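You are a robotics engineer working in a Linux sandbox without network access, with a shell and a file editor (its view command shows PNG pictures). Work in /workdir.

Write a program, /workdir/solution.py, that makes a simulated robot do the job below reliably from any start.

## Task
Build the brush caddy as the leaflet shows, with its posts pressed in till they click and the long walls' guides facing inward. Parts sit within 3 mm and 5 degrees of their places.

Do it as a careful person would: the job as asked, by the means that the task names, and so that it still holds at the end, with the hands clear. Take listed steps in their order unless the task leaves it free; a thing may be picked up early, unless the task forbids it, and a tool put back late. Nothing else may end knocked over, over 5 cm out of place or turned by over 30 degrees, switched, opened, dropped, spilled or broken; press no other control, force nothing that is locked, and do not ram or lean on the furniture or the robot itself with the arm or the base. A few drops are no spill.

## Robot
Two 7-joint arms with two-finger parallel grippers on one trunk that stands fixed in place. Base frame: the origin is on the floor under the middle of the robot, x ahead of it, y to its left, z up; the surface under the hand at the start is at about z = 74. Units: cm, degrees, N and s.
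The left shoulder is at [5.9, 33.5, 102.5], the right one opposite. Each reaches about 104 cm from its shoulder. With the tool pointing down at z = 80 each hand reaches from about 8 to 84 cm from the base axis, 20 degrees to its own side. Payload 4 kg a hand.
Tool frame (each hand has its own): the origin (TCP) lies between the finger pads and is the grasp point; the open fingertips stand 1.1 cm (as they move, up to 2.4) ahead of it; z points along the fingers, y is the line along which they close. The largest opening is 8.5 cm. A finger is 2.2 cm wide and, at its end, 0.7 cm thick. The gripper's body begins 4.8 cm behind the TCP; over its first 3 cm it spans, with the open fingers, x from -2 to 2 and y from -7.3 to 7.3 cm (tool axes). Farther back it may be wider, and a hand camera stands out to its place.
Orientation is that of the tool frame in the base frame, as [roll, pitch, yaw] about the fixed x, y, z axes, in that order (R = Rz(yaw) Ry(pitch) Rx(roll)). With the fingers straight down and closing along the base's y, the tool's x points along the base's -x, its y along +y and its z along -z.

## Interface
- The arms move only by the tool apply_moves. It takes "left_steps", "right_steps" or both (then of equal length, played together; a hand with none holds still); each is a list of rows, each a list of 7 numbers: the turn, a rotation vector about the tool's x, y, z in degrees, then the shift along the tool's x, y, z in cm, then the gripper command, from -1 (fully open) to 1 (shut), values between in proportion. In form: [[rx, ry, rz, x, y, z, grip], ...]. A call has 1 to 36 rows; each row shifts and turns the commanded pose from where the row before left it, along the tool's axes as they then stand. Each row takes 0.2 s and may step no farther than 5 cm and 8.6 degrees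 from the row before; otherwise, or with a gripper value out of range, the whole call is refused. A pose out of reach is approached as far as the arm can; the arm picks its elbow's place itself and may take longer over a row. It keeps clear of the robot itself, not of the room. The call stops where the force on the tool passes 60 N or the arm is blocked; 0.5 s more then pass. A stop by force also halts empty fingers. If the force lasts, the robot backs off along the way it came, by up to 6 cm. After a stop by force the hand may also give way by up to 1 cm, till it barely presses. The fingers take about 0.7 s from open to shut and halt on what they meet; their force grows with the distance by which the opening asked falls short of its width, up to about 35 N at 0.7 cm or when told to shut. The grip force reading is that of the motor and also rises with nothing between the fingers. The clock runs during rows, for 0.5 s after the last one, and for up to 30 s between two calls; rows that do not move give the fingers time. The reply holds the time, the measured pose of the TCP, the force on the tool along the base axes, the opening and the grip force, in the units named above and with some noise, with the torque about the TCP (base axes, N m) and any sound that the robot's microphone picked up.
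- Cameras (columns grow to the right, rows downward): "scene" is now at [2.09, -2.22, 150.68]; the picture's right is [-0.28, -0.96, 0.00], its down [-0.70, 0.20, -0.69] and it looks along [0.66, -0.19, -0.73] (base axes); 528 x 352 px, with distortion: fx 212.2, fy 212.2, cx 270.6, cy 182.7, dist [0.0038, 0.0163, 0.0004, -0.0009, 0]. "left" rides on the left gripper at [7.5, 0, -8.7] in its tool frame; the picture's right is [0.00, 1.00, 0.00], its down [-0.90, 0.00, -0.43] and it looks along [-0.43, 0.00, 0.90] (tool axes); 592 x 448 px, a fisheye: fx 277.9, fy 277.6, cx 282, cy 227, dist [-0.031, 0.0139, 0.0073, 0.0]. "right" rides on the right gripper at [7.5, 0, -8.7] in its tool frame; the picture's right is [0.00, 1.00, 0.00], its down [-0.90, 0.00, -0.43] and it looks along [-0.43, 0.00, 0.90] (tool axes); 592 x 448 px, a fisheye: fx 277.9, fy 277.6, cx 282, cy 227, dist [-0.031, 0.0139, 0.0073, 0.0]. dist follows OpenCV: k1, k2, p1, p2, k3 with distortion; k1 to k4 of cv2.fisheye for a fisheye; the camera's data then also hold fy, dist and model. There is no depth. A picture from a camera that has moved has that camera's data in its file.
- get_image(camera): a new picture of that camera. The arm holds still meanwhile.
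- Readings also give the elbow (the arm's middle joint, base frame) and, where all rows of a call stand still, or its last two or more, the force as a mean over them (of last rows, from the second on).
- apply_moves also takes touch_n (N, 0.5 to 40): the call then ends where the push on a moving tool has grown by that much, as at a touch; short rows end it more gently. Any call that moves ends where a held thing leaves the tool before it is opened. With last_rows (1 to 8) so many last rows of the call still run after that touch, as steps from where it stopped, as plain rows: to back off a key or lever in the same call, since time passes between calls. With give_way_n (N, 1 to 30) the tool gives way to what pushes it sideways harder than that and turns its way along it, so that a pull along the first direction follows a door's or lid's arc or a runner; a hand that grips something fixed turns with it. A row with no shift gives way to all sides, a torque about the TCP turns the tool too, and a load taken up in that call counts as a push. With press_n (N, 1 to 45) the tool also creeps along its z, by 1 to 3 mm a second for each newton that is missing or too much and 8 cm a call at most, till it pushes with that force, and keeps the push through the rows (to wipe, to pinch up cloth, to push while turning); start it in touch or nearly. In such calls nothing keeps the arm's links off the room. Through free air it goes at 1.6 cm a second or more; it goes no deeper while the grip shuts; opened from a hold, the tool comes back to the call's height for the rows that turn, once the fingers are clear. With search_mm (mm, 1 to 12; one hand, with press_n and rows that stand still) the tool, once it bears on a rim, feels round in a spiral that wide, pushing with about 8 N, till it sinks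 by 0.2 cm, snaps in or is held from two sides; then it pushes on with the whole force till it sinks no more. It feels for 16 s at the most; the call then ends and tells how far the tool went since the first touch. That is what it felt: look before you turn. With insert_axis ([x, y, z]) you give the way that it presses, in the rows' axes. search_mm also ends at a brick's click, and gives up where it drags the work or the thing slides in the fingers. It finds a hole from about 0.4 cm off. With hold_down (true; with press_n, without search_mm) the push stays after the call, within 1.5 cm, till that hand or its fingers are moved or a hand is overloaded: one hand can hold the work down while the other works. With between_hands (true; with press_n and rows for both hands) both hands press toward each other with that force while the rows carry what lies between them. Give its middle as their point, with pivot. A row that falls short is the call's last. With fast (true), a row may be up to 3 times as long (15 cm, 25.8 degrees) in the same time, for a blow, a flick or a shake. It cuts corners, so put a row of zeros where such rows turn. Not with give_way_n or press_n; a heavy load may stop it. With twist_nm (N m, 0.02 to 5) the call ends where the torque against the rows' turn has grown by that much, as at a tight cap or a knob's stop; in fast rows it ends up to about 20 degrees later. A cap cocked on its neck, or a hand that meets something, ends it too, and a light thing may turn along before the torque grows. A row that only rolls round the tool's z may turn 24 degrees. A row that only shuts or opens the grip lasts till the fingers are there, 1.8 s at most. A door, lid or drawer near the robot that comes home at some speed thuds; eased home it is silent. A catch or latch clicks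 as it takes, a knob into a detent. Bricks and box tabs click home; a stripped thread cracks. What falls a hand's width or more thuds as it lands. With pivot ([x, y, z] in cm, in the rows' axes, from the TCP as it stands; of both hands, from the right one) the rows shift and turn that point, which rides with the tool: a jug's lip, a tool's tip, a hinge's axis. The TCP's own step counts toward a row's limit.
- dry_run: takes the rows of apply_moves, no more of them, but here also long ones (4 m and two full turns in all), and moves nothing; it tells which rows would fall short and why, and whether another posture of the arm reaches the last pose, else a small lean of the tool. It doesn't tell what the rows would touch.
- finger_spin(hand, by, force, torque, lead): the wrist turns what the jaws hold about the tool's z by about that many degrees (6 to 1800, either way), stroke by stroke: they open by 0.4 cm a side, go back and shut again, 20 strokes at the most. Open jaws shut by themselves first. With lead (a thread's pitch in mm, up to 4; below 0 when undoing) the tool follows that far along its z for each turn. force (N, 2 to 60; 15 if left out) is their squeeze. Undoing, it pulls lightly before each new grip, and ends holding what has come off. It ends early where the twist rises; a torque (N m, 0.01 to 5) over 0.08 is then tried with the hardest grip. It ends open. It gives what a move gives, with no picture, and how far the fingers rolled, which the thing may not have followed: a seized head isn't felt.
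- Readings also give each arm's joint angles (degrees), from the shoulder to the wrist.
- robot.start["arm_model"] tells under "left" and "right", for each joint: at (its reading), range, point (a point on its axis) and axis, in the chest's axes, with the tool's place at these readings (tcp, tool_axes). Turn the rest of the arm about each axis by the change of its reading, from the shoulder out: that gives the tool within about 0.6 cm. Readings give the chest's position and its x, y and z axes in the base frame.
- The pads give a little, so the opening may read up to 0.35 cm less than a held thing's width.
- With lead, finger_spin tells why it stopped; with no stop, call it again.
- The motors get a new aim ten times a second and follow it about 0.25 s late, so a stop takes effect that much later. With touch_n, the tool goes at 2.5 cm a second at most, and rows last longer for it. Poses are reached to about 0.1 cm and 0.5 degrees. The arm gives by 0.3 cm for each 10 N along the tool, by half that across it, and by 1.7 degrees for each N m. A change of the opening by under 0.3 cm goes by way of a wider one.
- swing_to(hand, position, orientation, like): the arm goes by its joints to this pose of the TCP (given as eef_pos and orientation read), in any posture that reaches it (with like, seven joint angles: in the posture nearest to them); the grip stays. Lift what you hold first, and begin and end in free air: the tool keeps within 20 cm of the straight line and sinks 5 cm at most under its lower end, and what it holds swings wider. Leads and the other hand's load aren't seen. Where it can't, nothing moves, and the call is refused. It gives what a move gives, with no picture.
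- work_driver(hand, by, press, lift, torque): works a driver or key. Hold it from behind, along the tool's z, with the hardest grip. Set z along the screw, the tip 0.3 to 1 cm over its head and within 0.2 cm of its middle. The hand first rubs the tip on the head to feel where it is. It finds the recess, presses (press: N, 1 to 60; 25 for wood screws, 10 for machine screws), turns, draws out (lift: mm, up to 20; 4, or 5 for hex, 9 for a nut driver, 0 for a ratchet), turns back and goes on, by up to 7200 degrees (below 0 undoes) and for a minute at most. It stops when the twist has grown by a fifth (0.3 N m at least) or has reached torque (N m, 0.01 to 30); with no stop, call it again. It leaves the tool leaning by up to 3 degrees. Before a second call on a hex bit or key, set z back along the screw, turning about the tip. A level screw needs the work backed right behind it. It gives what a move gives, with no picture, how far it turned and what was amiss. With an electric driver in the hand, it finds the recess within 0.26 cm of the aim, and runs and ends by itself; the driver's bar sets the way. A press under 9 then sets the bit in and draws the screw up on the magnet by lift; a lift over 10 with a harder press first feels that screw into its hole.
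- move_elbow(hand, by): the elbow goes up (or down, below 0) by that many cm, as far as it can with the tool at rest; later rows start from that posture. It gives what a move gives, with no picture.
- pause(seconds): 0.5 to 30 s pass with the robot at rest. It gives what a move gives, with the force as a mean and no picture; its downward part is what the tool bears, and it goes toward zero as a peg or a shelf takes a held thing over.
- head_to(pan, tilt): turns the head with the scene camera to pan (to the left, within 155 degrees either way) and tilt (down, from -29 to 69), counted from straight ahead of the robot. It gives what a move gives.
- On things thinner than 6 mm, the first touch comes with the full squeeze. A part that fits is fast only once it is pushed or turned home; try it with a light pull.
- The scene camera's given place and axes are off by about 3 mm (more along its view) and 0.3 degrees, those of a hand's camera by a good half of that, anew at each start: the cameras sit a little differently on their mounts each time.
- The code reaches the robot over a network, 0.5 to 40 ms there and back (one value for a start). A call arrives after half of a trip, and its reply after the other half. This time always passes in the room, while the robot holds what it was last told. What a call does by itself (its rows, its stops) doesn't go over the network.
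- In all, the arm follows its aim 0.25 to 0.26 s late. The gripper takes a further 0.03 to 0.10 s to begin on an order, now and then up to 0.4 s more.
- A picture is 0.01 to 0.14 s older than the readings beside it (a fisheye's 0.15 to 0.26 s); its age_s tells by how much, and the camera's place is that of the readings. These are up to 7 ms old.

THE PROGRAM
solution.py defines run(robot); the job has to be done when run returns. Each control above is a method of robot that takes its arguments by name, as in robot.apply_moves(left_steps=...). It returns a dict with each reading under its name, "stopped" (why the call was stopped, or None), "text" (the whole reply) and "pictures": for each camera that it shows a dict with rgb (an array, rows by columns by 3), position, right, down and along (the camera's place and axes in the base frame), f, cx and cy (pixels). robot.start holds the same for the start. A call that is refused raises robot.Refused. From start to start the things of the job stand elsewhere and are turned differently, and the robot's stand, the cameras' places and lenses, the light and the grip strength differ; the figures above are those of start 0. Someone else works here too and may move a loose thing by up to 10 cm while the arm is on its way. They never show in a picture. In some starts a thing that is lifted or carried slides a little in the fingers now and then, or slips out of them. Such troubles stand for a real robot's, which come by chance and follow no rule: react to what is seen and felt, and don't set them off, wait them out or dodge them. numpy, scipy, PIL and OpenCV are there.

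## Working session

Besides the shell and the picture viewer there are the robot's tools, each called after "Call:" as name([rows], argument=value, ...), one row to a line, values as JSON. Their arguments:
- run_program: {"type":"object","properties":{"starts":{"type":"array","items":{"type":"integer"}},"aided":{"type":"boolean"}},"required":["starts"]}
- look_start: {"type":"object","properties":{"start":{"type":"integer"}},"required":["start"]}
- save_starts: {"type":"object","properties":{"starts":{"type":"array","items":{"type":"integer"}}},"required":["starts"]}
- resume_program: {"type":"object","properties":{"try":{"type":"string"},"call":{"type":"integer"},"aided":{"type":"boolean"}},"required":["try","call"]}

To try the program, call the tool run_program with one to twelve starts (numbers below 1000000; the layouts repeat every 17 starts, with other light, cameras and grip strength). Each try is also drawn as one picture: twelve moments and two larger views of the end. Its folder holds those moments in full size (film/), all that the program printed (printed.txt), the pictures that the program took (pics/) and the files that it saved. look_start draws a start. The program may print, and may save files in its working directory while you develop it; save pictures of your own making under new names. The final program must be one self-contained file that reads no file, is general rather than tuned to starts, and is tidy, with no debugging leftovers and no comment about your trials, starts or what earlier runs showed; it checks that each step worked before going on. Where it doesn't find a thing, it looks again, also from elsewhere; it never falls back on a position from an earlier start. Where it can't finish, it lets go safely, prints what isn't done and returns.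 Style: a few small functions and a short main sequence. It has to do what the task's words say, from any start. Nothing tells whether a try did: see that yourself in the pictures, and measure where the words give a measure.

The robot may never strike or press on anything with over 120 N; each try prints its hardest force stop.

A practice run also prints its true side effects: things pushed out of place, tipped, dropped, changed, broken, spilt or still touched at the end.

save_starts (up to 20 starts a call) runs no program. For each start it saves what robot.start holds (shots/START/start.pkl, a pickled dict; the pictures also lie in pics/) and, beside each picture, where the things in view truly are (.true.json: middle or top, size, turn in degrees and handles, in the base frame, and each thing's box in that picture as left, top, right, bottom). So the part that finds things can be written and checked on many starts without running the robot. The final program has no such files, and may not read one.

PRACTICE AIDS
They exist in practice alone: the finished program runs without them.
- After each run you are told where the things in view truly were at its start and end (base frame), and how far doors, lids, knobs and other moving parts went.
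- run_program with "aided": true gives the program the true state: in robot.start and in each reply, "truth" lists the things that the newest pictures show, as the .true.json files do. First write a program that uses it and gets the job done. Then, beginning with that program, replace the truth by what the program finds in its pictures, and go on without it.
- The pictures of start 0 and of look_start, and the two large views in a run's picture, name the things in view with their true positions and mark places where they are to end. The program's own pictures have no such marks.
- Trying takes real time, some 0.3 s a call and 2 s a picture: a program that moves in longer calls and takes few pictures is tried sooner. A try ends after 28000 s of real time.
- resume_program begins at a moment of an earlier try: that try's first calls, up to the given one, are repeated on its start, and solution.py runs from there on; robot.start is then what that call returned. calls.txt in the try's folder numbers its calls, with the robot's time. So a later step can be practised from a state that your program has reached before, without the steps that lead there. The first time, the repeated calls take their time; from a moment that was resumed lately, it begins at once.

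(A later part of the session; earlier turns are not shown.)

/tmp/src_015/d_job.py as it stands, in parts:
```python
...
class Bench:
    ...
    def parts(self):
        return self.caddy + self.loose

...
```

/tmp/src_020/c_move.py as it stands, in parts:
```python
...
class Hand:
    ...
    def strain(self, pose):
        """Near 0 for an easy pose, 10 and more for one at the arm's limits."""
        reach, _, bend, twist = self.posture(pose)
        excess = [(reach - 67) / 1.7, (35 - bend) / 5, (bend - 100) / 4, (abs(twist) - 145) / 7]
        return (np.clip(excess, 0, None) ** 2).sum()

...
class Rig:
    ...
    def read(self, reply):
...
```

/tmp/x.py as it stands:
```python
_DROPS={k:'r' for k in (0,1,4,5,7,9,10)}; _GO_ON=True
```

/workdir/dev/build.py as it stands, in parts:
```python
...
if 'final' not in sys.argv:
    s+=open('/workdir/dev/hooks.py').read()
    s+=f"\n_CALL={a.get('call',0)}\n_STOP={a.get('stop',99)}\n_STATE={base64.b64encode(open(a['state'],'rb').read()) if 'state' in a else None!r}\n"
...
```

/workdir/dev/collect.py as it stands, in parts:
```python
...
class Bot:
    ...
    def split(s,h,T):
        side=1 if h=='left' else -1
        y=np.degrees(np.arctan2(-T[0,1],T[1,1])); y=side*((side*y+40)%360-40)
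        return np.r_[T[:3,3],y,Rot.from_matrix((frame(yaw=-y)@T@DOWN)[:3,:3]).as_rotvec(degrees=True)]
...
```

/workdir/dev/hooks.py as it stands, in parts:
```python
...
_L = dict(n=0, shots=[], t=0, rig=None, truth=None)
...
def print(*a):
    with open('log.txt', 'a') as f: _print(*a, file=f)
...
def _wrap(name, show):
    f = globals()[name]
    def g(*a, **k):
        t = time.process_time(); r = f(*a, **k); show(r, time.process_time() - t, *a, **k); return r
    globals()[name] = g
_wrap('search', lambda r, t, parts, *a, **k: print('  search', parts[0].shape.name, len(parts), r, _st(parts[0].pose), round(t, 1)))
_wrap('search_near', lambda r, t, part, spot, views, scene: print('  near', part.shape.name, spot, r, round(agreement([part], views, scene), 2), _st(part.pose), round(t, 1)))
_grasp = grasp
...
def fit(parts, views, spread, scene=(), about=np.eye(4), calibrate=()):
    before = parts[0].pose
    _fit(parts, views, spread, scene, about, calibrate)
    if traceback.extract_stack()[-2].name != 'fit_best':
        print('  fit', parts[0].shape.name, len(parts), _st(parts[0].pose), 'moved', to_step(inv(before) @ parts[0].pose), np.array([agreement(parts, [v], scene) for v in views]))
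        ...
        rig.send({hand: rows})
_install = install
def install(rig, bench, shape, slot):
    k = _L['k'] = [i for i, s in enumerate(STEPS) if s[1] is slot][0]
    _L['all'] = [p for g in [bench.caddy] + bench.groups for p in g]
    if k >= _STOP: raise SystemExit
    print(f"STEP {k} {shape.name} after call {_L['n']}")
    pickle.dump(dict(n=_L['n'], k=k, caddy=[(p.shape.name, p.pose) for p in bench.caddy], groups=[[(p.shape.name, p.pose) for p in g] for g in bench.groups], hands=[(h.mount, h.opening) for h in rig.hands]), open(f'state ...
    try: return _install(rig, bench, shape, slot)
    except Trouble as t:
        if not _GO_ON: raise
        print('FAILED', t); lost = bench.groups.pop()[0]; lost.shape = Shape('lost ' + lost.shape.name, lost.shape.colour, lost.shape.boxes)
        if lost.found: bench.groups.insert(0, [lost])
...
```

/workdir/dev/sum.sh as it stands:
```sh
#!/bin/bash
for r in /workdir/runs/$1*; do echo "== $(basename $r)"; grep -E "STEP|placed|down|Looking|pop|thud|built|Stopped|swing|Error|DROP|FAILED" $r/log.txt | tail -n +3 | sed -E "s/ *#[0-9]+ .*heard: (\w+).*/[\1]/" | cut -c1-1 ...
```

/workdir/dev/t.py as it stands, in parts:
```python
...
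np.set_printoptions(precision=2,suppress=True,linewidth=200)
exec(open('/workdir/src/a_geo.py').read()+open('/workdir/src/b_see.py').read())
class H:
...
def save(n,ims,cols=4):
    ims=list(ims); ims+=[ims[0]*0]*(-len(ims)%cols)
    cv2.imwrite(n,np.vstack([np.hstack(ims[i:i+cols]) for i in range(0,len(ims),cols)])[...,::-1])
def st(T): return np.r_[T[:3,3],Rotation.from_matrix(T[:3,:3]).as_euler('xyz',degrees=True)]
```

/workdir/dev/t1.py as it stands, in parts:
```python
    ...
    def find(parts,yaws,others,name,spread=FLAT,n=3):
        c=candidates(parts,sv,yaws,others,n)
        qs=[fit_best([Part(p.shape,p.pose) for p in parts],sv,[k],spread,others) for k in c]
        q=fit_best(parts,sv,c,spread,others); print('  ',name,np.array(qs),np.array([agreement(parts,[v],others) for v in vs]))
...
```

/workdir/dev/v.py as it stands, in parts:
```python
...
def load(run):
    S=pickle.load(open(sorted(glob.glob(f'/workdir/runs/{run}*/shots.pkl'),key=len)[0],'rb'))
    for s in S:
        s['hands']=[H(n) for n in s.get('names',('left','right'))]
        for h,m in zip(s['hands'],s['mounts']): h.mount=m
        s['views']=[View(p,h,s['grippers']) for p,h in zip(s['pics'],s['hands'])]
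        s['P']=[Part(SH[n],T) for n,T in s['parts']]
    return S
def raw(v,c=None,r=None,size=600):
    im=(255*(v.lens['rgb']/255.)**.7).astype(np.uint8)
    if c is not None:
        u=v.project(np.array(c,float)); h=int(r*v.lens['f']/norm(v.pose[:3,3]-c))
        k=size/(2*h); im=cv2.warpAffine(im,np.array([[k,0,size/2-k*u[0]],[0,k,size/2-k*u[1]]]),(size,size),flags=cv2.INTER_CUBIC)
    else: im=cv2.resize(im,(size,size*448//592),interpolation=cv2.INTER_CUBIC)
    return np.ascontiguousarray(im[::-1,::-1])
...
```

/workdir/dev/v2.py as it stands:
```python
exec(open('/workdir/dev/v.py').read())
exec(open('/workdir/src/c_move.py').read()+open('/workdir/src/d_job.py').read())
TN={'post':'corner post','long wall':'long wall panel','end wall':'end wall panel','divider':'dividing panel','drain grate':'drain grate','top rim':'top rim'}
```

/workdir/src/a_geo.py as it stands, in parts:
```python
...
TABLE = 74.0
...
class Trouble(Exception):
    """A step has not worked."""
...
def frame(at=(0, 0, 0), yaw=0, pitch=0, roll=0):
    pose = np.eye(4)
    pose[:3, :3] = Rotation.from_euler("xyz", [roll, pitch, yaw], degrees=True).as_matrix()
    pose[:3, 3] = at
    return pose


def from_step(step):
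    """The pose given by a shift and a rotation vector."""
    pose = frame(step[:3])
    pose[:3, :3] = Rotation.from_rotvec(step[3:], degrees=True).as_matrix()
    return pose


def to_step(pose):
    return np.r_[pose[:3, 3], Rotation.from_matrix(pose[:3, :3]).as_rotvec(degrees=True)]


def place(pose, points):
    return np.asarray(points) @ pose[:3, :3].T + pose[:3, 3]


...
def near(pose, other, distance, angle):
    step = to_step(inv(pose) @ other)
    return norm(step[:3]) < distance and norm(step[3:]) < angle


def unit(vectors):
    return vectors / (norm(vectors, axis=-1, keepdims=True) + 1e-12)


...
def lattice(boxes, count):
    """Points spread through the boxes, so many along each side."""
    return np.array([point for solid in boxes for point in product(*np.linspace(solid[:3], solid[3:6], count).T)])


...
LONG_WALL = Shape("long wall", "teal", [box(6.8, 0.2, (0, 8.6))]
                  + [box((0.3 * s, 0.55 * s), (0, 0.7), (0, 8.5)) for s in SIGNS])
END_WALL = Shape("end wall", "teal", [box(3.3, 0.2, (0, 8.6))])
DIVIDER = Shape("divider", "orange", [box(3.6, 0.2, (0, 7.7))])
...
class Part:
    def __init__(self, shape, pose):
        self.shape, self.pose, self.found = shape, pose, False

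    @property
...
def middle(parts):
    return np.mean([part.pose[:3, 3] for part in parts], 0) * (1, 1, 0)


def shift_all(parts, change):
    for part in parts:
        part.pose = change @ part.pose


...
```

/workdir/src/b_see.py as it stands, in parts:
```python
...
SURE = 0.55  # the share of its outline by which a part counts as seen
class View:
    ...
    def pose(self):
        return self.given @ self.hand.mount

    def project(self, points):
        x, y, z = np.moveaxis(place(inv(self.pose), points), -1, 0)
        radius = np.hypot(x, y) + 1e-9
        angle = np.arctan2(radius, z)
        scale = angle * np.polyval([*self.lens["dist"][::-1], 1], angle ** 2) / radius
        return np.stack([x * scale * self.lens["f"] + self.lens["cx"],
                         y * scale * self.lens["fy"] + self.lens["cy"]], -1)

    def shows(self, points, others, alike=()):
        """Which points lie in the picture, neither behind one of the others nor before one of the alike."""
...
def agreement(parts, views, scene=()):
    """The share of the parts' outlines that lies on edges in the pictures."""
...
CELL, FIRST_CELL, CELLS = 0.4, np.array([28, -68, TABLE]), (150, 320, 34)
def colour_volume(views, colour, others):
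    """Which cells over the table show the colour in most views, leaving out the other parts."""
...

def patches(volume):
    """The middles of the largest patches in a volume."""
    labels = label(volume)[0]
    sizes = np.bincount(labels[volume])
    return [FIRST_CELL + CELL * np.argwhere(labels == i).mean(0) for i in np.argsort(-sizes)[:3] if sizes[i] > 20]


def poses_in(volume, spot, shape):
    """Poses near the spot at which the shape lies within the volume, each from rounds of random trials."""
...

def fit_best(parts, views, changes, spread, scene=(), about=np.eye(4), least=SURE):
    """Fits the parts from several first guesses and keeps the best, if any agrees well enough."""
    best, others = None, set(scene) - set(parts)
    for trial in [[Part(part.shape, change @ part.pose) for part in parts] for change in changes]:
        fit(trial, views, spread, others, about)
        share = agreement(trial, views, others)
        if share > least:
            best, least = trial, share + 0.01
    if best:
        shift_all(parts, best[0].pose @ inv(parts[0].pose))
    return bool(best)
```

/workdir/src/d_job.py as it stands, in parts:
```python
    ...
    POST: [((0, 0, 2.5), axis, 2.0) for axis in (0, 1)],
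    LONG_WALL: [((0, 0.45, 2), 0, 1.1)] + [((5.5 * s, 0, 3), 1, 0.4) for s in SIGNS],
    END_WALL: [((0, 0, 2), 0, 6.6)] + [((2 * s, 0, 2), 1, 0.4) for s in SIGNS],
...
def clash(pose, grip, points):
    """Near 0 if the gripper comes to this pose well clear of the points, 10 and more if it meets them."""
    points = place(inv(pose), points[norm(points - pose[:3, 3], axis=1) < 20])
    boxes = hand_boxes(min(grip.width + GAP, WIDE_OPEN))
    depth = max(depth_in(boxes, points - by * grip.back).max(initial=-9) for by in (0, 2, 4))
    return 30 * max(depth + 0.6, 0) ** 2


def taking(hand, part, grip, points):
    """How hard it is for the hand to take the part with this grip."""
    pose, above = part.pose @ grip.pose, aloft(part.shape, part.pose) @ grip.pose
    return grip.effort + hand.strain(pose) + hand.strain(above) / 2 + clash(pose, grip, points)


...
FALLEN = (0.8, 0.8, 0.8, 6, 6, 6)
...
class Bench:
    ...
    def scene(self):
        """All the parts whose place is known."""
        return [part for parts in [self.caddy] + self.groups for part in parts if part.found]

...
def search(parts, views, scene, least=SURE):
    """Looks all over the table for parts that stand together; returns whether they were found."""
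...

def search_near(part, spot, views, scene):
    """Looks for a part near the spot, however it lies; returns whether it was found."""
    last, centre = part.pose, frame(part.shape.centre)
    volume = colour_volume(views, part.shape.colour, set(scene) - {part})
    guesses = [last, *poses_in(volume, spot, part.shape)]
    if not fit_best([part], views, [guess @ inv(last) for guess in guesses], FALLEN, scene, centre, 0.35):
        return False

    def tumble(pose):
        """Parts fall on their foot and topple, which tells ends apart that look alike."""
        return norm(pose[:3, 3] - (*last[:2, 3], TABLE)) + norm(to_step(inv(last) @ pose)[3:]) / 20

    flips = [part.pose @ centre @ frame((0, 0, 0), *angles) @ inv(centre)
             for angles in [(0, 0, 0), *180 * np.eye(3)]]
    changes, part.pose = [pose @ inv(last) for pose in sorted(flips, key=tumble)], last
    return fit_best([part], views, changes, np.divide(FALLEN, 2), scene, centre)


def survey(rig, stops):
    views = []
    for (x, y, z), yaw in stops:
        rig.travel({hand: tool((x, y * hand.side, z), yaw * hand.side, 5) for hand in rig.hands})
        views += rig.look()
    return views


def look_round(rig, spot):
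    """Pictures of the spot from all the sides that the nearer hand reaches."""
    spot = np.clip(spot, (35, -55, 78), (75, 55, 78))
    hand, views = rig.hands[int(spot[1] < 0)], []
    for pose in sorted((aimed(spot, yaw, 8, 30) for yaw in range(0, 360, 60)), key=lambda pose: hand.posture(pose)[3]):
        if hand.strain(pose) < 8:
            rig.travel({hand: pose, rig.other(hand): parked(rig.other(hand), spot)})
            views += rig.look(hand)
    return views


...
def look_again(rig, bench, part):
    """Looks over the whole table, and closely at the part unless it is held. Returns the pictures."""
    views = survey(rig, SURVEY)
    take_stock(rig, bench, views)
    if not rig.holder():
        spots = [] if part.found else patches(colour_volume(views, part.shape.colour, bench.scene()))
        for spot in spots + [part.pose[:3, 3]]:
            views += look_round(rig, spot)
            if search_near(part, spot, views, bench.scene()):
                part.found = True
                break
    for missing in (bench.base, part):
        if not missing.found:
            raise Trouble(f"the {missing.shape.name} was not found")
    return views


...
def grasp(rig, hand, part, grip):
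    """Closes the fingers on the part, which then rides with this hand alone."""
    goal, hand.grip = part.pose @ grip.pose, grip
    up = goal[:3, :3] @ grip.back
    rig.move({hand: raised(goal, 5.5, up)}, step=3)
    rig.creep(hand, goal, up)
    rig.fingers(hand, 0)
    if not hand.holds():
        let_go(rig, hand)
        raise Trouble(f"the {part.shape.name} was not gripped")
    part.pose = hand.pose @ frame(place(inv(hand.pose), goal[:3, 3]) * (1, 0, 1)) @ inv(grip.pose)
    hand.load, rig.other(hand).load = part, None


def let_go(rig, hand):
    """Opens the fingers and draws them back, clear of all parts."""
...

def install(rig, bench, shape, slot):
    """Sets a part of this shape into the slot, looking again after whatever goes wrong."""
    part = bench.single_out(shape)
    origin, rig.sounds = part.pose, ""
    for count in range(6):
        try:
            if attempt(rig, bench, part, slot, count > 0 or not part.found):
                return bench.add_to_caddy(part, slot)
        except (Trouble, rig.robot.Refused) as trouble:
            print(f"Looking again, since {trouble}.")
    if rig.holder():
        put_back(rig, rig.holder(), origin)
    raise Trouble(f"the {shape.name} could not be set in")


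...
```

View /workdir/runs/022_start4/film.png

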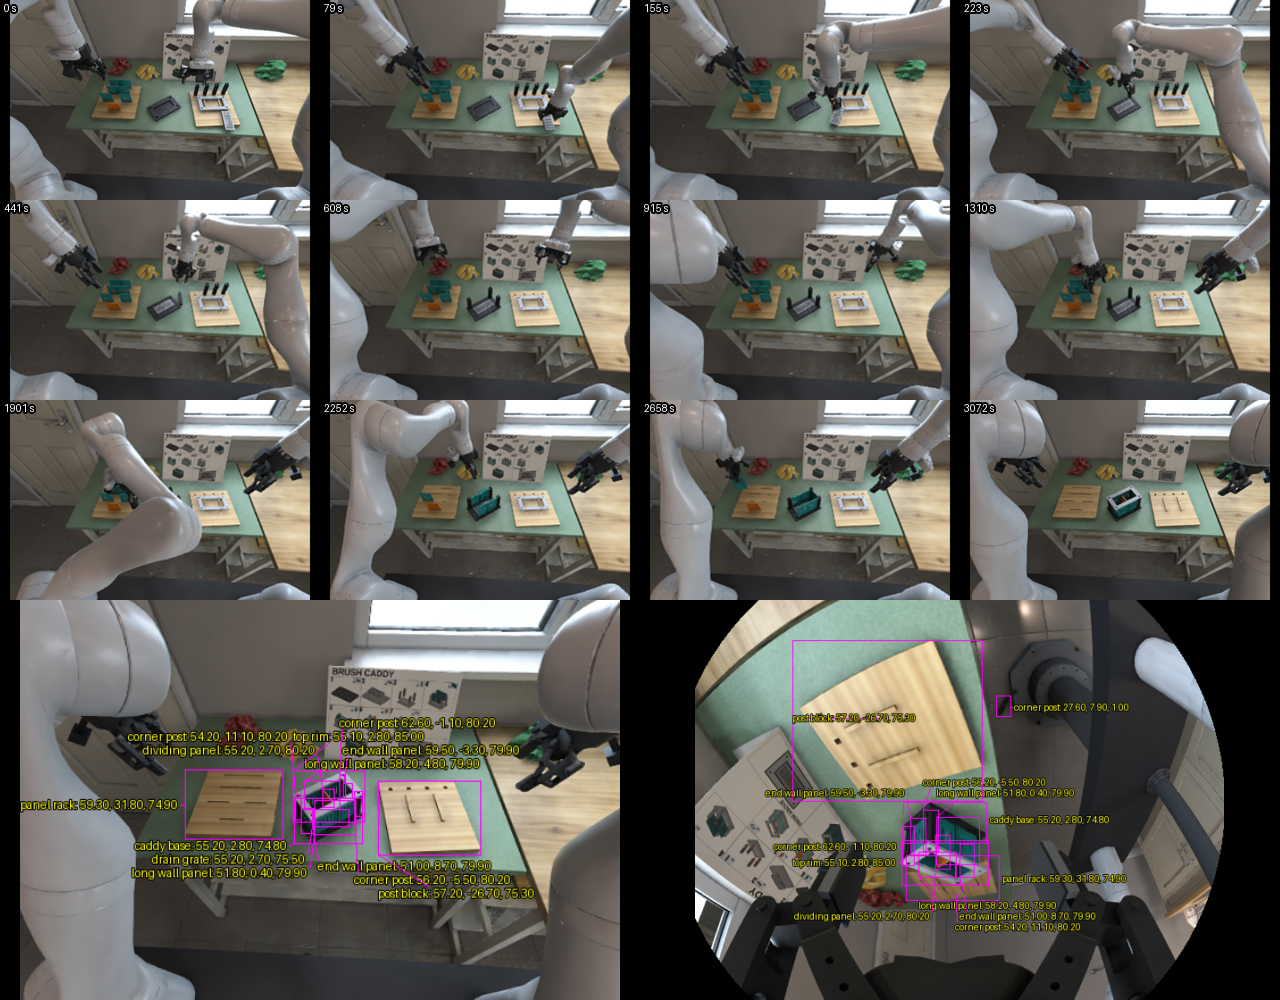

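```bash
cd /workdir && grep -A4 "DROP 12 14" runs/022_start4/log.txt | cut -c1-300;  grep -A7 "grip left \[  0.    -0.91   1.78 180.   -76.48" runs/022_start4/log.txt | cut -c1-200; grep -A9 "grip left \[   0.     -0.85" runs/022_start4/log.txt | cut -c1-200;  grep -A9 "grip left \[  0.     0.69" runs/022_start4/log.txt | cut -c1-200; grep -B1 "#726 " runs/022_start4/log.txt | cut -c1-250;  grep -B2 "#336 " runs/022_start4/log.txt | cut -c1-250
```

```text
DROP 12 14
   #237 t596.0 apply [14]  r [47.86, 6.74, 96.01] F[0.2, -0.6, 0.5] w3.48  {'heard': 'thud'} ['heard: thud']
Looking again, since the post slipped out.
   #238 t603.9 apply [36, 36]  l [42.32, 22.74, 108.15] F[0.4, 0.2, 0.1] w8.46 r [42.25, -22.88, 108.09] F[0.2, -0.3, 0.6] w8.52  {'heard': 'thud'} ['heard: thud']
   #239 t604.6 apply [1, 1]  l [44.98, 21.91, 104.94] F[-0.7, 0.3, -0.4] w8.52 r [44.72, -22.01, 104.95] F[-0.2, 0.4, -0.1] w8.52   
  grip left [  0.    -0.91   1.78 180.   -76.48 -90.  ] 6.6 [  63.1   -20.94   48.47 -143.41]
   #745 t2301.4 apply [3]  l [66.7, 5.86, 80.75] F[-0.2, -0.5, 1.7] w8.52   
   #746 t2302.5 apply [7] {'touch_n': 6} l [66.73, 5.85, 80.68] F[0.0, 0.6, 0.7] w8.52 stopped in row 3 (left hand): the force on the tool changed by as much  
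   #747 t2304.6 apply [1]  l [66.63, 5.88, 80.54] F[0.5, -1.1, 0.9] w0.01   
   #748 t2306.1 apply [1]  l [66.65, 6.02, 80.63] F[1.5, 1.4, 0.9] w8.29   
   #749 t2307.4 apply [4]  l [66.26, 6.91, 84.99] F[-0.1, -0.4, 0.3] w8.3   
   #750 t2308.5 apply [3]  l [65.53, 8.58, 92.81] F[0.4, -0.2, 0.4] w8.3   
Looking again, since the end wall was not gripped.
  grip left [   0.     -0.85    1.6  -180.    -64.72  -90.  ] 6.6 [  58.16  -17.1    30.69 -126.59]
   #853 t2578.4 apply [3]  l [66.13, 7.11, 80.2] F[0.5, -0.6, -0.5] w8.36   
   #854 t2580.3 apply [7] {'touch_n': 6} l [66.63, 6.11, 77.09] F[2.5, 2.3, 1.3] w8.33   
   #855 t2582.4 apply [8] {'touch_n': 6} l [66.9, 5.55, 75.94] F[1.7, 1.6, 1.6] w8.33   
   #856 t2584.6 apply [7] {'touch_n': 6} l [67.03, 5.32, 75.63] F[1.2, 0.2, 2.5] w8.35 stopped in row 7 (left hand): the force on the tool changed by as much  
   #857 t2586.2 apply [1]  l [67.09, 5.53, 76.13] F[0.7, 1.7, 8.1] w6.59   
   #858 t2588.1 apply [3]  l [66.92, 5.35, 77.92] F[0.9, -0.3, -0.5] w6.59   
   #859 t2589.8 apply [6]  l [67.03, 5.37, 95.7] F[0.2, 0.3, 0.5] w6.59   
   #860 t2597.2 apply [20, 20]  l [51.29, 3.53, 98.96] F[0.5, -0.5, 0.2] w6.59 r [56.01, -14.33, 108.07] F[0.4, 1.5, -0.3] w2.14   
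   look 195 (#863)
  grip left [  0.     0.69   2.03   0.   -64.14 -90.  ] 7.2 [ 58.69 -14.2   61.27 104.4 ]
   #964 t2813.0 apply [3]  l [56.55, 16.86, 81.12] F[-0.8, -0.4, 0.0] w8.51   
   #965 t2814.9 apply [7] {'touch_n': 6} l [56.01, 16.32, 77.85] F[0.0, 0.2, -0.1] w8.51   
   #966 t2817.1 apply [8] {'touch_n': 6} l [55.88, 16.2, 76.81] F[-0.4, -0.7, 0.3] w8.51   
   #967 t2819.2 apply [8] {'touch_n': 6} l [55.59, 16.29, 76.34] F[0.4, -1.7, 1.4] w8.51 stopped in row 8 (left hand): the force on the tool changed by as much  
   #968 t2820.8 apply [1]  l [55.77, 16.26, 76.9] F[-0.1, -0.4, 9.8] w7.19   
   #969 t2822.1 apply [3]  l [55.59, 16.21, 78.83] F[1.5, 0.1, 0.0] w7.19   
   #970 t2824.6 apply [6]  l [55.64, 16.13, 96.07] F[1.1, -0.4, -0.6] w7.19   
   #971 t2835.1 apply [35, 35]  l [52.6, 2.04, 98.84] F[-0.1, -0.2, 0.5] w7.19 r [52.99, -9.13, 113.16] F[0.6, -0.4, -0.2] w2.06   
   look 213 (#974)
   #725 t2215.8 apply [6, 6]  l [54.38, 41.58, 105.64] F[0.0, -0.5, 0.6] w8.52 r [55.98, -42.25, 103.15] F[0.5, -0.1, -1.6] w8.52   
   #726 t2223.6 swing [0] {'hand': 'left'} l [55.97, 42.0, 103.0] F[0.0, 0.3, -0.1] w8.52   
   #334 t964.8 apply [36, 36]  l [67.02, 45.35, 100.52] F[-1.4, 0.2, -0.2] w8.46 r [44.1, -25.21, 110.14] F[0.3, -0.6, -0.2] w8.52   
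   #335 t965.8 apply [3, 3]  l [67.13, 45.45, 100.44] F[-0.9, 0.4, -0.5] w8.46 r [43.35, -25.23, 110.36] F[0.3, -0.4, -0.3] w8.52   
   #336 t978.1 swing [0] {'hand': 'left'} l [71.08, 48.32, 95.39] F[-0.6, 0.1, -1.0] w8.46   
```

```bash
cd /workdir && cat > /tmp/a.py <<'EOF'
import re,glob,json,numpy as np
for r in sorted(glob.glob('/workdir/runs/0*_start*')):
    try: L=open(r+'/log.txt').read()
    except: continue
    s=int(r.split('start')[-1])%17; T={}
    for f in glob.glob(f'/workdir/shots/{s}/pics/*.true.json'):
        for t in json.load(open(f))['things']: T[t['name']]=t['centre']
    o=[]
    for n,tn in (('base','caddy base'),('drain grate','drain grate'),('top rim','top rim'),('divider','dividing panel')):
        m=re.search(r'search '+n+r' 1 \S+ \[\s*(\S+)\s+(\S+)',L)
        if m and tn in T: o.append(round(float(np.hypot(float(m[1])-T[tn][0],float(m[2])-T[tn][1])),1))
    if o: print(r[14:],o,end='; ')
EOF
python3 /tmp/a.py
```

```text
018_start12 [0.2, 0.3, 0.0, 0.1]; 018_start3 [0.1, 0.3, 0.0, 0.0]; 019_start20 [0.5, 0.3, 0.1, 0.1]; 019_start26 [0.1, 0.1, 0.1, 0.1]; 019_start28 [0.1, 0.3, 0.1, 0.0]; 019_start31 [0.2, 0.1, 0.1, 0.0]; 020_start19 [0.1, 0.2, 0.1, 0.2]; 020_start25 [0.2, 0.2, 0.2, 0.1]; 020_start27 [0.2, 0.1, 0.1, 0.1]; 020_start30 [0.1, 0.1, 0.1, 0.1]; 020_start32 [0.3, 0.3, 0.0, 0.1]; 020_start33 [0.4, 0.2, 0.1, 0.0]; 020_start34 [0.2, 0.2, 0.1, 0.1]; 020_start35 [0.1, 0.4, 0.1, 0.1]; 021_start19 [0.1, 0.2, 0.1, 0.2]; 022_start4 [0.2, 0.1, 0.1, 0.0]; 
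```

```bash
cd /workdir && python3 - <<'EOF'
def sub(f,a,b,n=1):
    s=open(f).read(); assert s.count(a)>=1,(f,a); 
    if n==1: assert s.count(a)==1,(f,a,s.count(a))
    open(f,'w').write(s.replace(a,b))
def cut(f,a,b,new):
    s=open(f).read(); i=s.index(a); j=s.index(b,i); open(f,'w').write(s[:i]+new+s[j:])
a='src/a_geo.py'; b='src/b_see.py'; c='src/c_move.py'; d='src/d_job.py'; h='dev/hooks.py'
cut(b,"def patches(","def fit_best(",'''def poses_in(volume, shape):
    """Poses at which the shape lies within the volume's largest patches, each from rounds of random trials."""
    random, count = np.random.default_rng(0), 2500
    distance, labels = np.minimum(distance_transform_edt(~volume, CELL), 3), label(volume)[0]
    sizes = np.bincount(labels[volume])
    for patch in np.repeat([i for i in np.argsort(-sizes)[:4] if sizes[i] > 60], 3):
        points = random.permutation(0.93 * (lattice(shape.boxes, 4) - shape.centre))[:80] / CELL
        at = random.choice(np.argwhere(labels == patch), count)
        turn = Rotation.from_quat(random.normal(size=(count, 4)))
        for spread in (1.2, 1, 0.8, 0.6, 0.4, 0.3, 0.2, 0.1, 0):
            cells = at[:, :, None] + turn.as_matrix() @ points.T
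            misfit = map_coordinates(distance, cells.transpose(1, 0, 2), order=1, cval=3).mean(1)
            best = np.resize(misfit.argsort()[:30], count)
            at = at[best] + spread / CELL * random.normal(size=(count, 3))
            turn = Rotation.from_rotvec(0.22 * spread * random.normal(size=(count, 3))) * turn[best]
        yield from_step(np.r_[FIRST_CELL + CELL * at[0], turn[0].as_rotvec(degrees=True)]) @ frame(-shape.centre)


''')
cut(d,"def search_near(","def survey(",'''def search_fallen(part, views, scene, least=SURE):
    """Looks all over the table for a part, however it lies; returns whether it was found."""
    last, centre, others = part.pose, frame(part.shape.centre), set(scene) - {part}
    guesses = [last, *poses_in(colour_volume(views, part.shape.colour, others), part.shape)]
    trial = Part(part.shape, np.eye(4))
    if not fit_best([trial], views, guesses, FALLEN, others, centre, 0.35):
        return False

    def tumble(pose):
        """Parts fall on their foot and topple, which tells ends apart that look alike."""
        return norm(pose[:3, 3] - (*last[:2, 3], TABLE)) + norm(to_step(inv(last) @ pose)[3:]) / 20

    flips = [trial.pose @ centre @ frame((0, 0, 0), *angles) @ inv(centre) for angles in [(0, 0, 0), *180 * np.eye(3)]]
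    changes = [pose @ inv(last) for pose in sorted(flips, key=tumble)]
    return fit_best([part], views, changes, np.divide(FALLEN, 2), others, centre, least)


''')
cut(d,"        spots = [] if part.found","    for missing in (bench.base",'''        if not part.found:
            search_fallen(part, views, bench.scene(), 0.4)
        views += look_round(rig, part.pose[:3, 3])
        part.found = search_fallen(part, views, bench.scene()) or part.found
''')
sub(d,"(35, -55, 78), (75, 55, 78)","(35, -55, 78), (72, 55, 78)")
sub(h,"_wrap('search_near', lambda r, t, part, spot, views, scene: print('  near', part.shape.name, spot,","_wrap('search_fallen', lambda r, t, part, views, scene, *a: print('  near', part.shape.name,")
sub(a,"self.shape, self.pose, self.found = shape, pose, False","self.shape, self.pose, self.found = shape, pose, False\n        self.missed = []  # the tool poses with which it could not be gripped")
sub(d,'''    return grip.effort + hand.strain(pose) + hand.strain(above) / 2 + clash(pose, grip, points)''',
'''    missed = sum(near(pose, other, 1.5, 6) for other in part.missed)
    return grip.effort + hand.strain(pose) + hand.strain(above) / 2 + clash(pose, grip, points) + 15 * missed''')
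sub(d,'''        let_go(rig, hand)
        raise Trouble(f"the {part.shape.name} was not gripped")''','''        part.missed.append(goal)
        let_go(rig, hand)
        raise Trouble(f"the {part.shape.name} was not gripped")''')
EOF
cat > /tmp/f.py <<'EOF'
exec(open('/workdir/dev/v2.py').read())
import re
run=sys.argv[1]; S=load(run); L=open(glob.glob(f'/workdir/runs/{run}*/log.txt')[0]).read()
for m in re.finditer(r'since the (.*) slipped out.*?look (\d+)',L,re.S and 0 or re.M) if 0 else []: pass
lines=L.split('\n'); ims=[]
for i,l in enumerate(lines):
    if 'slipped out' in l:
        k=int(next(re.search(r'look (\d+)',x)[1] for x in lines[i:] if x.startswith('   look')))
        ref=next((x for x in lines[i:] if x.startswith('  near') and 'True' in x),'')
        P=S[k]['P']; name=re.search('since the (.*) slipped',l)[1]; part=max((p for p in P if p.shape.name==name),key=lambda p:p.pose[2,3])
        n=3 if run<'022' else 4
        views=[v for s in S[k:k+n] for v in s['views']]; t=time.time()
        a=search_fallen(part,views,P,.4); print(name,a,round(agreement([part],views,P),2),st(part.pose),round(time.time()-t),'\n     ',ref[ref.find('True'):],flush=True)
EOF
sed -i "s/SH\[n\]/SH[n.replace('lost ','')]/" dev/v.py
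OMP_NUM_THREADS=1 python3 /tmp/f.py 022_start4 > /tmp/f1.txt 2>&1 & (OMP_NUM_THREADS=1 python3 /tmp/f.py 020_start19; cat /workdir/runs/015_start1/log.txt | grep -c "slipped") ; wait; cat /tmp/f1.txt
```

```text
post True 0.83 [ 59.08 -15.81  75.03 -90.59  -1.59 -38.17] 18 
      
3
drain grate True 0.57 [  45.43  -15.48   81.59   11.82  -56.82 -122.91] 16 
      True 0.87 [ 49.32 -16.27  77.75 -12.68  -9.16 -23.12] 19.3
post True 0.84 [ 67.29  -6.69  74.93  89.93   3.05 -84.99] 30 
      True 0.79 [ 67.3   -6.67  74.94  90.08   2.24 -84.74] 77.1
post True 0.5 [ 78.01 -23.45  83.96 174.06  55.67 177.64] 29 
      True 0.91 [ 50.62  -2.25  75.44 -79.62 -10.75  -4.64] 22.9
long wall True 0.89 [ 50.62  -2.25  75.46  79.58  10.22 175.4 ] 14 
      True 0.91 [ 50.62  -2.25  75.44 -79.62 -10.75  -4.64] 22.9
end wall False 0.06 [ 56.76  11.11  91.09  -0.3   -6.6  160.36] 17 
      True 0.94 [  66.13    6.44   74.42  -91.52   -2.11 -148.45] 20.0
divider True 0.94 [ 54.27  14.71  74.63  76.2   -9.47 147.46] 8 
      True 0.97 [ 54.26  14.71  74.62  76.14  -8.72 147.35] 19.3
top rim True 0.88 [ 52.15  -4.76  81.05 -65.93  15.04 158.07] 10 
      True 0.87 [ 52.18  -4.76  81.03 -66.    14.94 158.1 ] 32.6
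```

```bash
cd /workdir && grep -B4 -A32 "grip left \[  0.    -1.17" runs/022_start4/log.txt | cut -c1-210; cat > /tmp/a.py <<'EOF'
exec(open('/workdir/dev/v2.py').read())
S=load('022_start4')
import re
L=open('/workdir/runs/022_start4/log.txt').read(); i=L.index('grip left [  0.    -1.17'); k=int(re.findall(r'look (\d+)',L[:i])[-1])
c=(51,2,77)
ims=[raw(S[j]['views'][0],c,11,400) for j in (k-5,k-3,k)]+[raw(v,(52,0,99),11,400) for v in S[k+1]['views']]+[raw(S[k+2]['views'][0],size=530)[:400,65:465]]
save('/tmp/o.png',[cv2.resize(np.ascontiguousarray(i),(400,400)) for i in ims],3)
EOF
python3 /tmp/a.py
```

```text
placed False [-0. -0.  0.  0.  0. -0.]
   #642 t2075.2 apply [13, 13]  l [50.77, -0.35, 90.47] F[0.7, -0.7, -0.9] w2.78 r [45.05, -37.18, 107.95] F[0.1, 0.9, -0.3] w8.52   
   look 156 (#644)
  best long wall 1 True 0.88 [ 50.64  -2.28  75.44 -79.62 -10.75  -4.61] [0.88] 0.0
  grip left [  0.    -1.17   2.3    0.   -79.62  90.  ] 1.1 [ 51.38 -40.54  34.77  32.63]
   #645 t2077.4 apply [3]  l [49.29, 0.01, 82.32] F[1.0, -0.5, 0.8] w2.78   
   #646 t2079.4 apply [7] {'touch_n': 6} l [50.18, -0.29, 79.09] F[0.1, 0.1, 0.4] w2.78   
   #647 t2081.4 apply [8] {'touch_n': 6} l [50.28, -0.3, 78.48] F[0.2, 0.3, 0.9] w2.78 stopped in row 8 (left hand): the force on the tool changed by as much  
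   #648 t2082.5 apply [1]  l [50.27, -0.31, 78.53] F[-0.5, -0.4, 0.6] w1.13   
   #649 t2083.7 apply [3]  l [50.08, -0.32, 81.0] F[0.2, -0.9, 0.1] w1.13   
   #650 t2085.5 apply [6]  l [50.18, -0.59, 97.69] F[0.2, -0.5, -0.6] w1.13   
   #651 t2094.8 apply [31, 31]  l [51.6, 3.55, 100.31] F[-0.3, 1.3, 0.3] w1.13 r [58.4, -11.85, 109.98] F[0.0, 0.5, 1.6] w2.64   
   look 157 (#654)
  best long wall 5 True 0.73 [  50.36    3.39   96.75  -49.08  -20.39 -168.1 ] [0.75 0.63] 0.3
  grip right [-0.    0.25  7.64  0.   -0.    0.  ] 0.9 [62.46  9.64 86.57 -3.39]
   #655 t2097.4 apply [3]  r [55.49, -5.81, 104.58] F[0.0, 0.2, -0.5] w2.64   
   #656 t2099.3 apply [7] {'touch_n': 6} r [54.08, -3.65, 102.61] F[0.1, 0.0, -0.6] w2.64   
   #657 t2101.6 apply [9] {'touch_n': 6} r [53.67, -2.81, 101.96] F[0.2, 0.1, 0.0] w2.64   
   #658 t2103.7 apply [8] {'touch_n': 6} r [53.26, -2.02, 101.22] F[0.7, 0.2, -0.6] w2.64   
   #659 t2104.8 apply [1]  r [53.2, -1.87, 101.37] F[0.2, 3.3, 2.1] w0.9   
   #660 t2105.8 apply [1]  l [51.58, 3.62, 100.22] F[-0.2, -0.1, -0.3] w2.8   
   #661 t2107.1 apply [4]  l [52.5, 6.25, 103.76] F[-0.5, 0.4, 0.1] w2.8   
   #662 t2108.2 apply [3]  l [53.86, 10.74, 110.33] F[-0.5, -0.5, -0.9] w8.53   
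   #663 t2114.4 apply [27, 27]  l [47.77, 18.7, 101.02] F[0.2, -0.4, 0.2] w8.53 r [52.46, 0.83, 94.71] F[0.6, -0.4, -0.8] w0.9   
   look 158 (#666)
  best long wall 5 False 0.06 [ 52.3    0.63  87.18   0.    -0.1  -28.  ] [0.09 0.01] 0.5
  best long wall 5 True 0.77 [ 52.68   1.08  87.16   0.11   0.24 -27.93] [0.73 0.69] 0.5
  best base 1 True 0.88 [ 55.37   3.12  75.55  -0.     0.   -53.08] [0.88 0.85] 0.6
   #667 t2118.7 apply [4]  r [51.96, 0.69, 94.93] F[-0.1, -0.4, 0.1] w0.9   
   #668 t2119.4 apply [1] {'touch_n': 6} r [51.83, 0.69, 94.63] F[0.1, 0.3, -0.4] w0.9   
   #669 t2121.7 apply [9] {'touch_n': 6} r [51.93, 0.81, 93.44] F[-0.3, 0.6, -0.8] w0.9   
   #670 t2123.7 apply [7] {'touch_n': 6} r [51.9, 0.68, 92.41] F[-0.8, 0.3, -0.2] w0.9   
   #671 t2126.2 apply [10] {'touch_n': 6} r [51.92, 0.71, 91.01] F[0.8, -0.5, -0.1] w0.9   
   #672 t2130.9 apply [21] {'touch_n': 6} r [51.93, 0.51, 83.19] F[0.8, 1.0, 4.3] w0.9   
down [ 0.16 -0.03  0.07  0.61  0.04  0.35]
   #673 t2132.3 apply [1]  r [51.93, 0.49, 83.18] F[-0.1, -0.1, -0.6] w2.6   
   #674 t2133.7 apply [4]  r [51.87, 0.57, 87.55] F[-0.2, -0.4, -0.8] w2.6   
```

View /tmp/o.png

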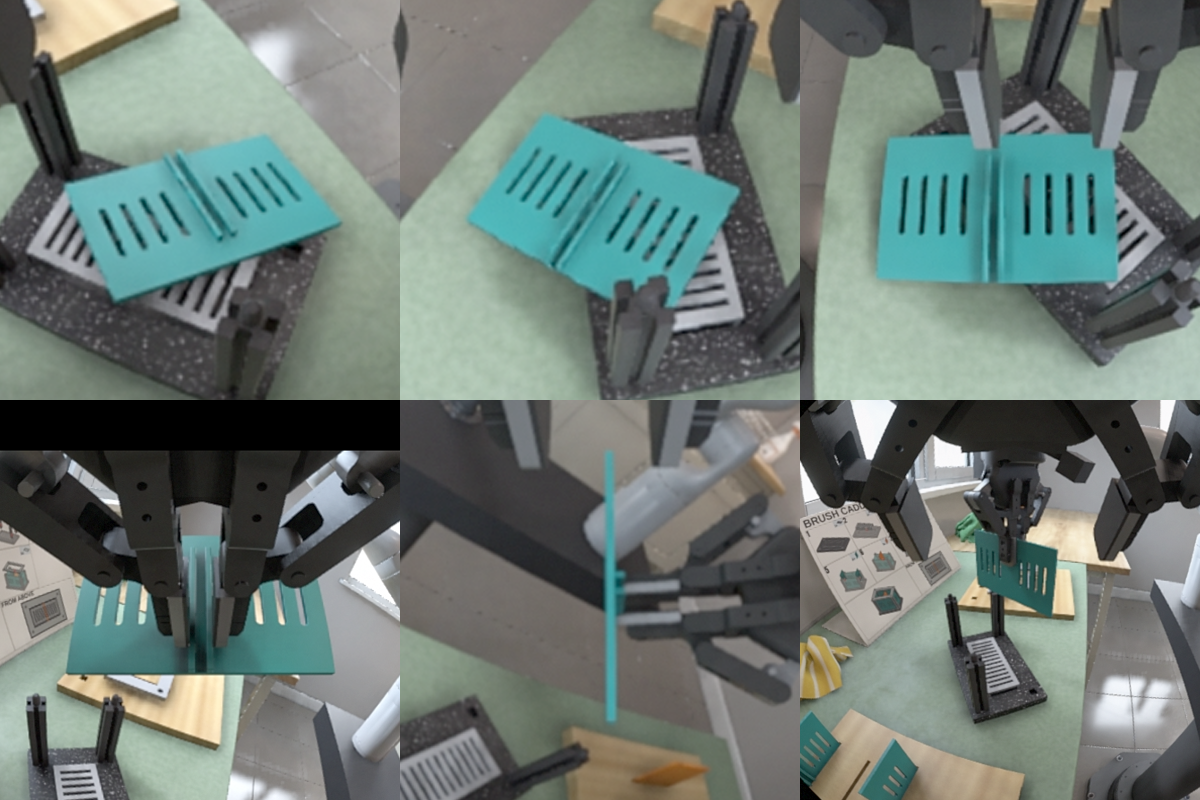

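```bash
cd /workdir && cat > /tmp/a.py <<'EOF'
exec(open('/workdir/dev/v2.py').read())
ims=[]
S=load('019_start28')+load('019_start31')+load('020_start30')
for shape in (LONG_WALL,END_WALL,DIVIDER):
  C=[]
  for s in S:
    for p in s['P']:
        if p.shape is not shape: continue
        for v in s['views']:
            e=place(inv(p.pose),v.pose[:3,3])-shape.centre
            pts=place(p.pose,lattice(shape.boxes[:1],4))
            vis=v.shows(pts,set(s['P'])-{p}).mean()
            C.append((abs(e[1])/norm(e)**2*vis**3,np.sign(e[1]),v,p,s))
  for sg in (1,-1):
    _,_,v,p,s=max((c for c in C if c[1]==sg),key=lambda c:c[0])
    fit([p],s['views'],(.2,.2,.2,1,1,1),set(s['P'])-{p})
    X,Z=np.meshgrid(np.arange(-7.5,7.5,.025),np.arange(9.5,-.5,-.025)); pts=np.stack([X,X*0+.2*sg,Z],-1)
    px=v.project(place(p.pose,pts)).astype(np.float32); im=cv2.remap(v.lens['rgb'],px,None,cv2.INTER_CUBIC)
    for z in range(0,10): cv2.line(im,(0,int((9.5-z)*40)),(20,int((9.5-z)*40)),(255,0,0),1); cv2.line(im,(290,int((9.5-z)*40)),(310,int((9.5-z)*40)),(255,0,0),1)
    for x in range(-7,8): cv2.line(im,(int((x+7.5)*40),200),(int((x+7.5)*40),210),(255,0,0),1)
    ims.append(im)
save('/tmp/o.png',ims,2)
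EOF
python3 /tmp/a.py
```

```text
(no output)
```

View /tmp/o.png

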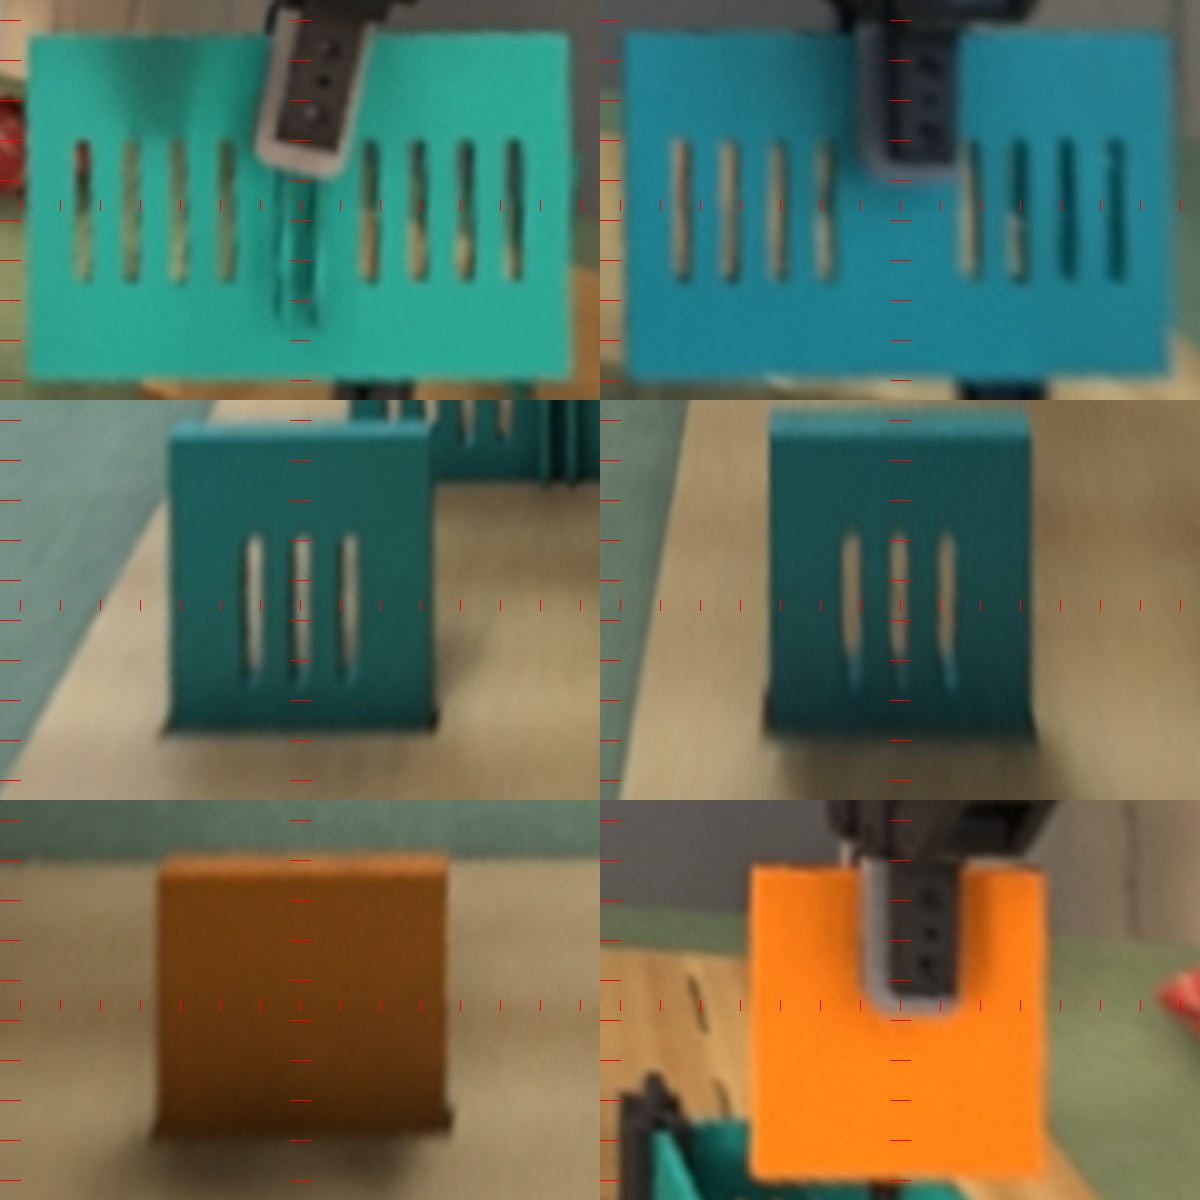

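```bash
cd /workdir && python3 - <<'EOF'
def sub(f,a,b,n=1):
    s=open(f).read(); assert s.count(a)>=1,(f,a); 
    if n==1: assert s.count(a)==1,(f,a,s.count(a))
    open(f,'w').write(s.replace(a,b))
def cut(f,a,b,new):
    s=open(f).read(); i=s.index(a); j=s.index(b,i); open(f,'w').write(s[:i]+new+s[j:])
a='src/a_geo.py'; b='src/b_see.py'; c='src/c_move.py'; d='src/d_job.py'; h='dev/hooks.py'
sub(a,"(0, 0.7), (0, 8.5))","(0, 0.7), (1.3, 8.5))")
sub(d,"LONG_WALL: [((0, 0.45, 2), 0, 1.1)]","LONG_WALL: [((0, 0.45, 2.6), 0, 1.1)]")
sub(b,"def fit_best(",'''def guides_shown(pose, views, others):
    """How plainly a long wall at this pose shows its guides, which reach its top edge on one face."""
    line, stripes = place(pose, [(x, 0.2, 8.05) for x in np.linspace(-0.9, 0.9, 13)]), []
    for view in views:
        if unit(view.pose[:3, 3] - line[6]) @ pose[:3, 1] > 0.4 and view.shows(line, others).all():
            green = map_coordinates(view.rgb[..., 1], view.project(line).T[::-1], order=1)
            stripes.append(abs(np.diff(green, 2)).mean() / green.mean())
    return sum(stripes) / (len(stripes) + 0.5)


def fit_best(''')
EOF
cat > /tmp/a.py <<'EOF'
exec(open('/workdir/dev/v2.py').read())
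np.set_printoptions(precision=3)
def show(tag,p,views,P):
    o=set(P)-{p}; fit([p],views,(.3,.3,.3,2,2,2),o); c=frame((0,0,4.3))
    print(tag,round(agreement([p],views,o),2),np.array([guides_shown(p.pose@c@frame((0,0,0),*a)@inv(c),views,o) for a in [(0,0,0),*180*np.eye(3)]]),flush=True)
S=load('022_start4'); P=S[156]['P']; p=[p for p in P if p.shape is LONG_WALL and p.pose[1,3]<5][0]
P=[q for q in P if q.pose[2,3]<86]
show('lying survey (true: one of 1,3)',Part(LONG_WALL,p.pose),[v for s in S[146:150] for v in s['views']],set(P)-{p})
show('lying round',Part(LONG_WALL,p.pose),[v for s in S[146:156] for v in s['views']],set(P)-{p})
for r,d,T in (('017_start1',1,frame((54.65,19.67,75.74),90.34)),('017_start7',1,frame((63.09,24.15,75.73),93.96,-.96,-46)),('017_start10',1,frame((57.45,16.35,76.4),92.55,-.39,-88.99))):
    S=load(r); ss=S[4+4*d+1:4+4*d+4]; P=ss[0]['P']
    show(r,Part(LONG_WALL,T),[v for s in ss for v in s['views']],P[:-2])
for r in ('019_start20','020_start25','020_start27','020_start33','020_start19'):
    S=load(r); P=S[4]['P']
    for p in P:
        if p.shape is LONG_WALL: show(r+' rack',p,[v for s in S[:4] for v in s['views']],P)
EOF
python3 /tmp/a.py
```

```text
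lying survey (true: one of 1,3) 0.91 [0.    0.006 0.    0.089]
lying round 0.94 [0.    0.006 0.    0.121]
017_start1 0.94 [0.143 0.    0.061 0.   ]
017_start7 0.05 [0.    0.012 0.    0.005]
017_start10 0.03 [0.    0.007 0.    0.   ]
019_start20 rack 0.61 [0.063 0.    0.011 0.   ]
019_start20 rack 0.67 [0.073 0.    0.044 0.   ]
020_start25 rack 0.87 [0.084 0.    0.    0.   ]
020_start25 rack 0.82 [0.072 0.    0.032 0.   ]
020_start27 rack 0.78 [0.135 0.    0.041 0.   ]
020_start27 rack 0.72 [0.053 0.    0.054 0.   ]
020_start33 rack 0.63 [0.055 0.    0.009 0.   ]
020_start33 rack 0.55 [0.177 0.    0.095 0.   ]
020_start19 rack 0.83 [0.126 0.    0.    0.   ]
020_start19 rack 0.81 [0.128 0.    0.045 0.   ]
```

```bash
cd /workdir && python3 - <<'EOF'
def sub(f,a,b,n=1):
    s=open(f).read(); assert s.count(a)>=1,(f,a); 
    if n==1: assert s.count(a)==1,(f,a,s.count(a))
    open(f,'w').write(s.replace(a,b))
def cut(f,a,b,new):
    s=open(f).read(); i=s.index(a); j=s.index(b,i); open(f,'w').write(s[:i]+new+s[j:])
a='src/a_geo.py'; b='src/b_see.py'; c='src/c_move.py'; d='src/d_job.py'; h='dev/hooks.py'
sub(d,"last, centre, others = part.pose, frame(part.shape.centre), set(scene) - {part}","last, centre, others = part.pose, frame(part.shape.centre * (0, 0, 1)), set(scene) - {part}")
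sub(d,'''    changes = [pose @ inv(last) for pose in sorted(flips, key=tumble)]
''','''    if part.shape is LONG_WALL:
        shown = [guides_shown(pose, views, others) for pose in flips]
        flips = [min((pose for pose, own in zip(flips, shown) if own >= max(shown) / 2), key=tumble)]
    changes = [pose @ inv(last) for pose in sorted(flips, key=tumble)]
''')
cut(h,"_install = install","def install(",'''_SHIFTS = {}
def _shift(parts):
    r = _L['rng']; a = r.uniform(0, 6.3); d = r.uniform(1, 10); m = frame(middle(parts))
    shift_all(parts, frame((d * np.cos(a), d * np.sin(a), 0)) @ m @ frame(yaw=r.uniform(-25, 25)) @ inv(m)); print('SHIFT', parts[0].shape.name, round(d, 1))
_install = install
''')
sub(h,"    try: return _install(","    if _SHIFTS.get(k) == 'base': _shift(bench.caddy)\n    if _SHIFTS.get(k) == 'group': _shift([g for g in bench.groups if any(p.shape is shape for p in g)][0])\n    try: return _install(")
EOF
sed -i "s/017_start7',1/017_startX',1/; s/017_start10',1/017_start7',1/; s/017_startX/017_start10/; /^for r in ('019/,\$d" /tmp/a.py; python3 /tmp/a.py; sed -i 's/DROP|FAILED/DROP|SHIFT|FAILED/; s/|swing|/|/; s/tail -n +3 | //' dev/sum.sh
echo "_DROPS={k:'r' for k in (0,2,5,6,8,10)}; _SHIFTS={1:'group',3:'base',7:'group',9:'base'}; _GO_ON=True" > /tmp/x.py && python3 dev/build.py extra=/tmp/x.py
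```

```text
lying survey (true: one of 1,3) 0.91 [0.    0.006 0.    0.089]
lying round 0.94 [0.    0.006 0.    0.121]
017_start1 0.94 [0.143 0.    0.061 0.   ]
017_start10 0.92 [0.    0.007 0.    0.009]
017_start7 0.93 [0.    0.006 0.    0.005]
1201 lines
```

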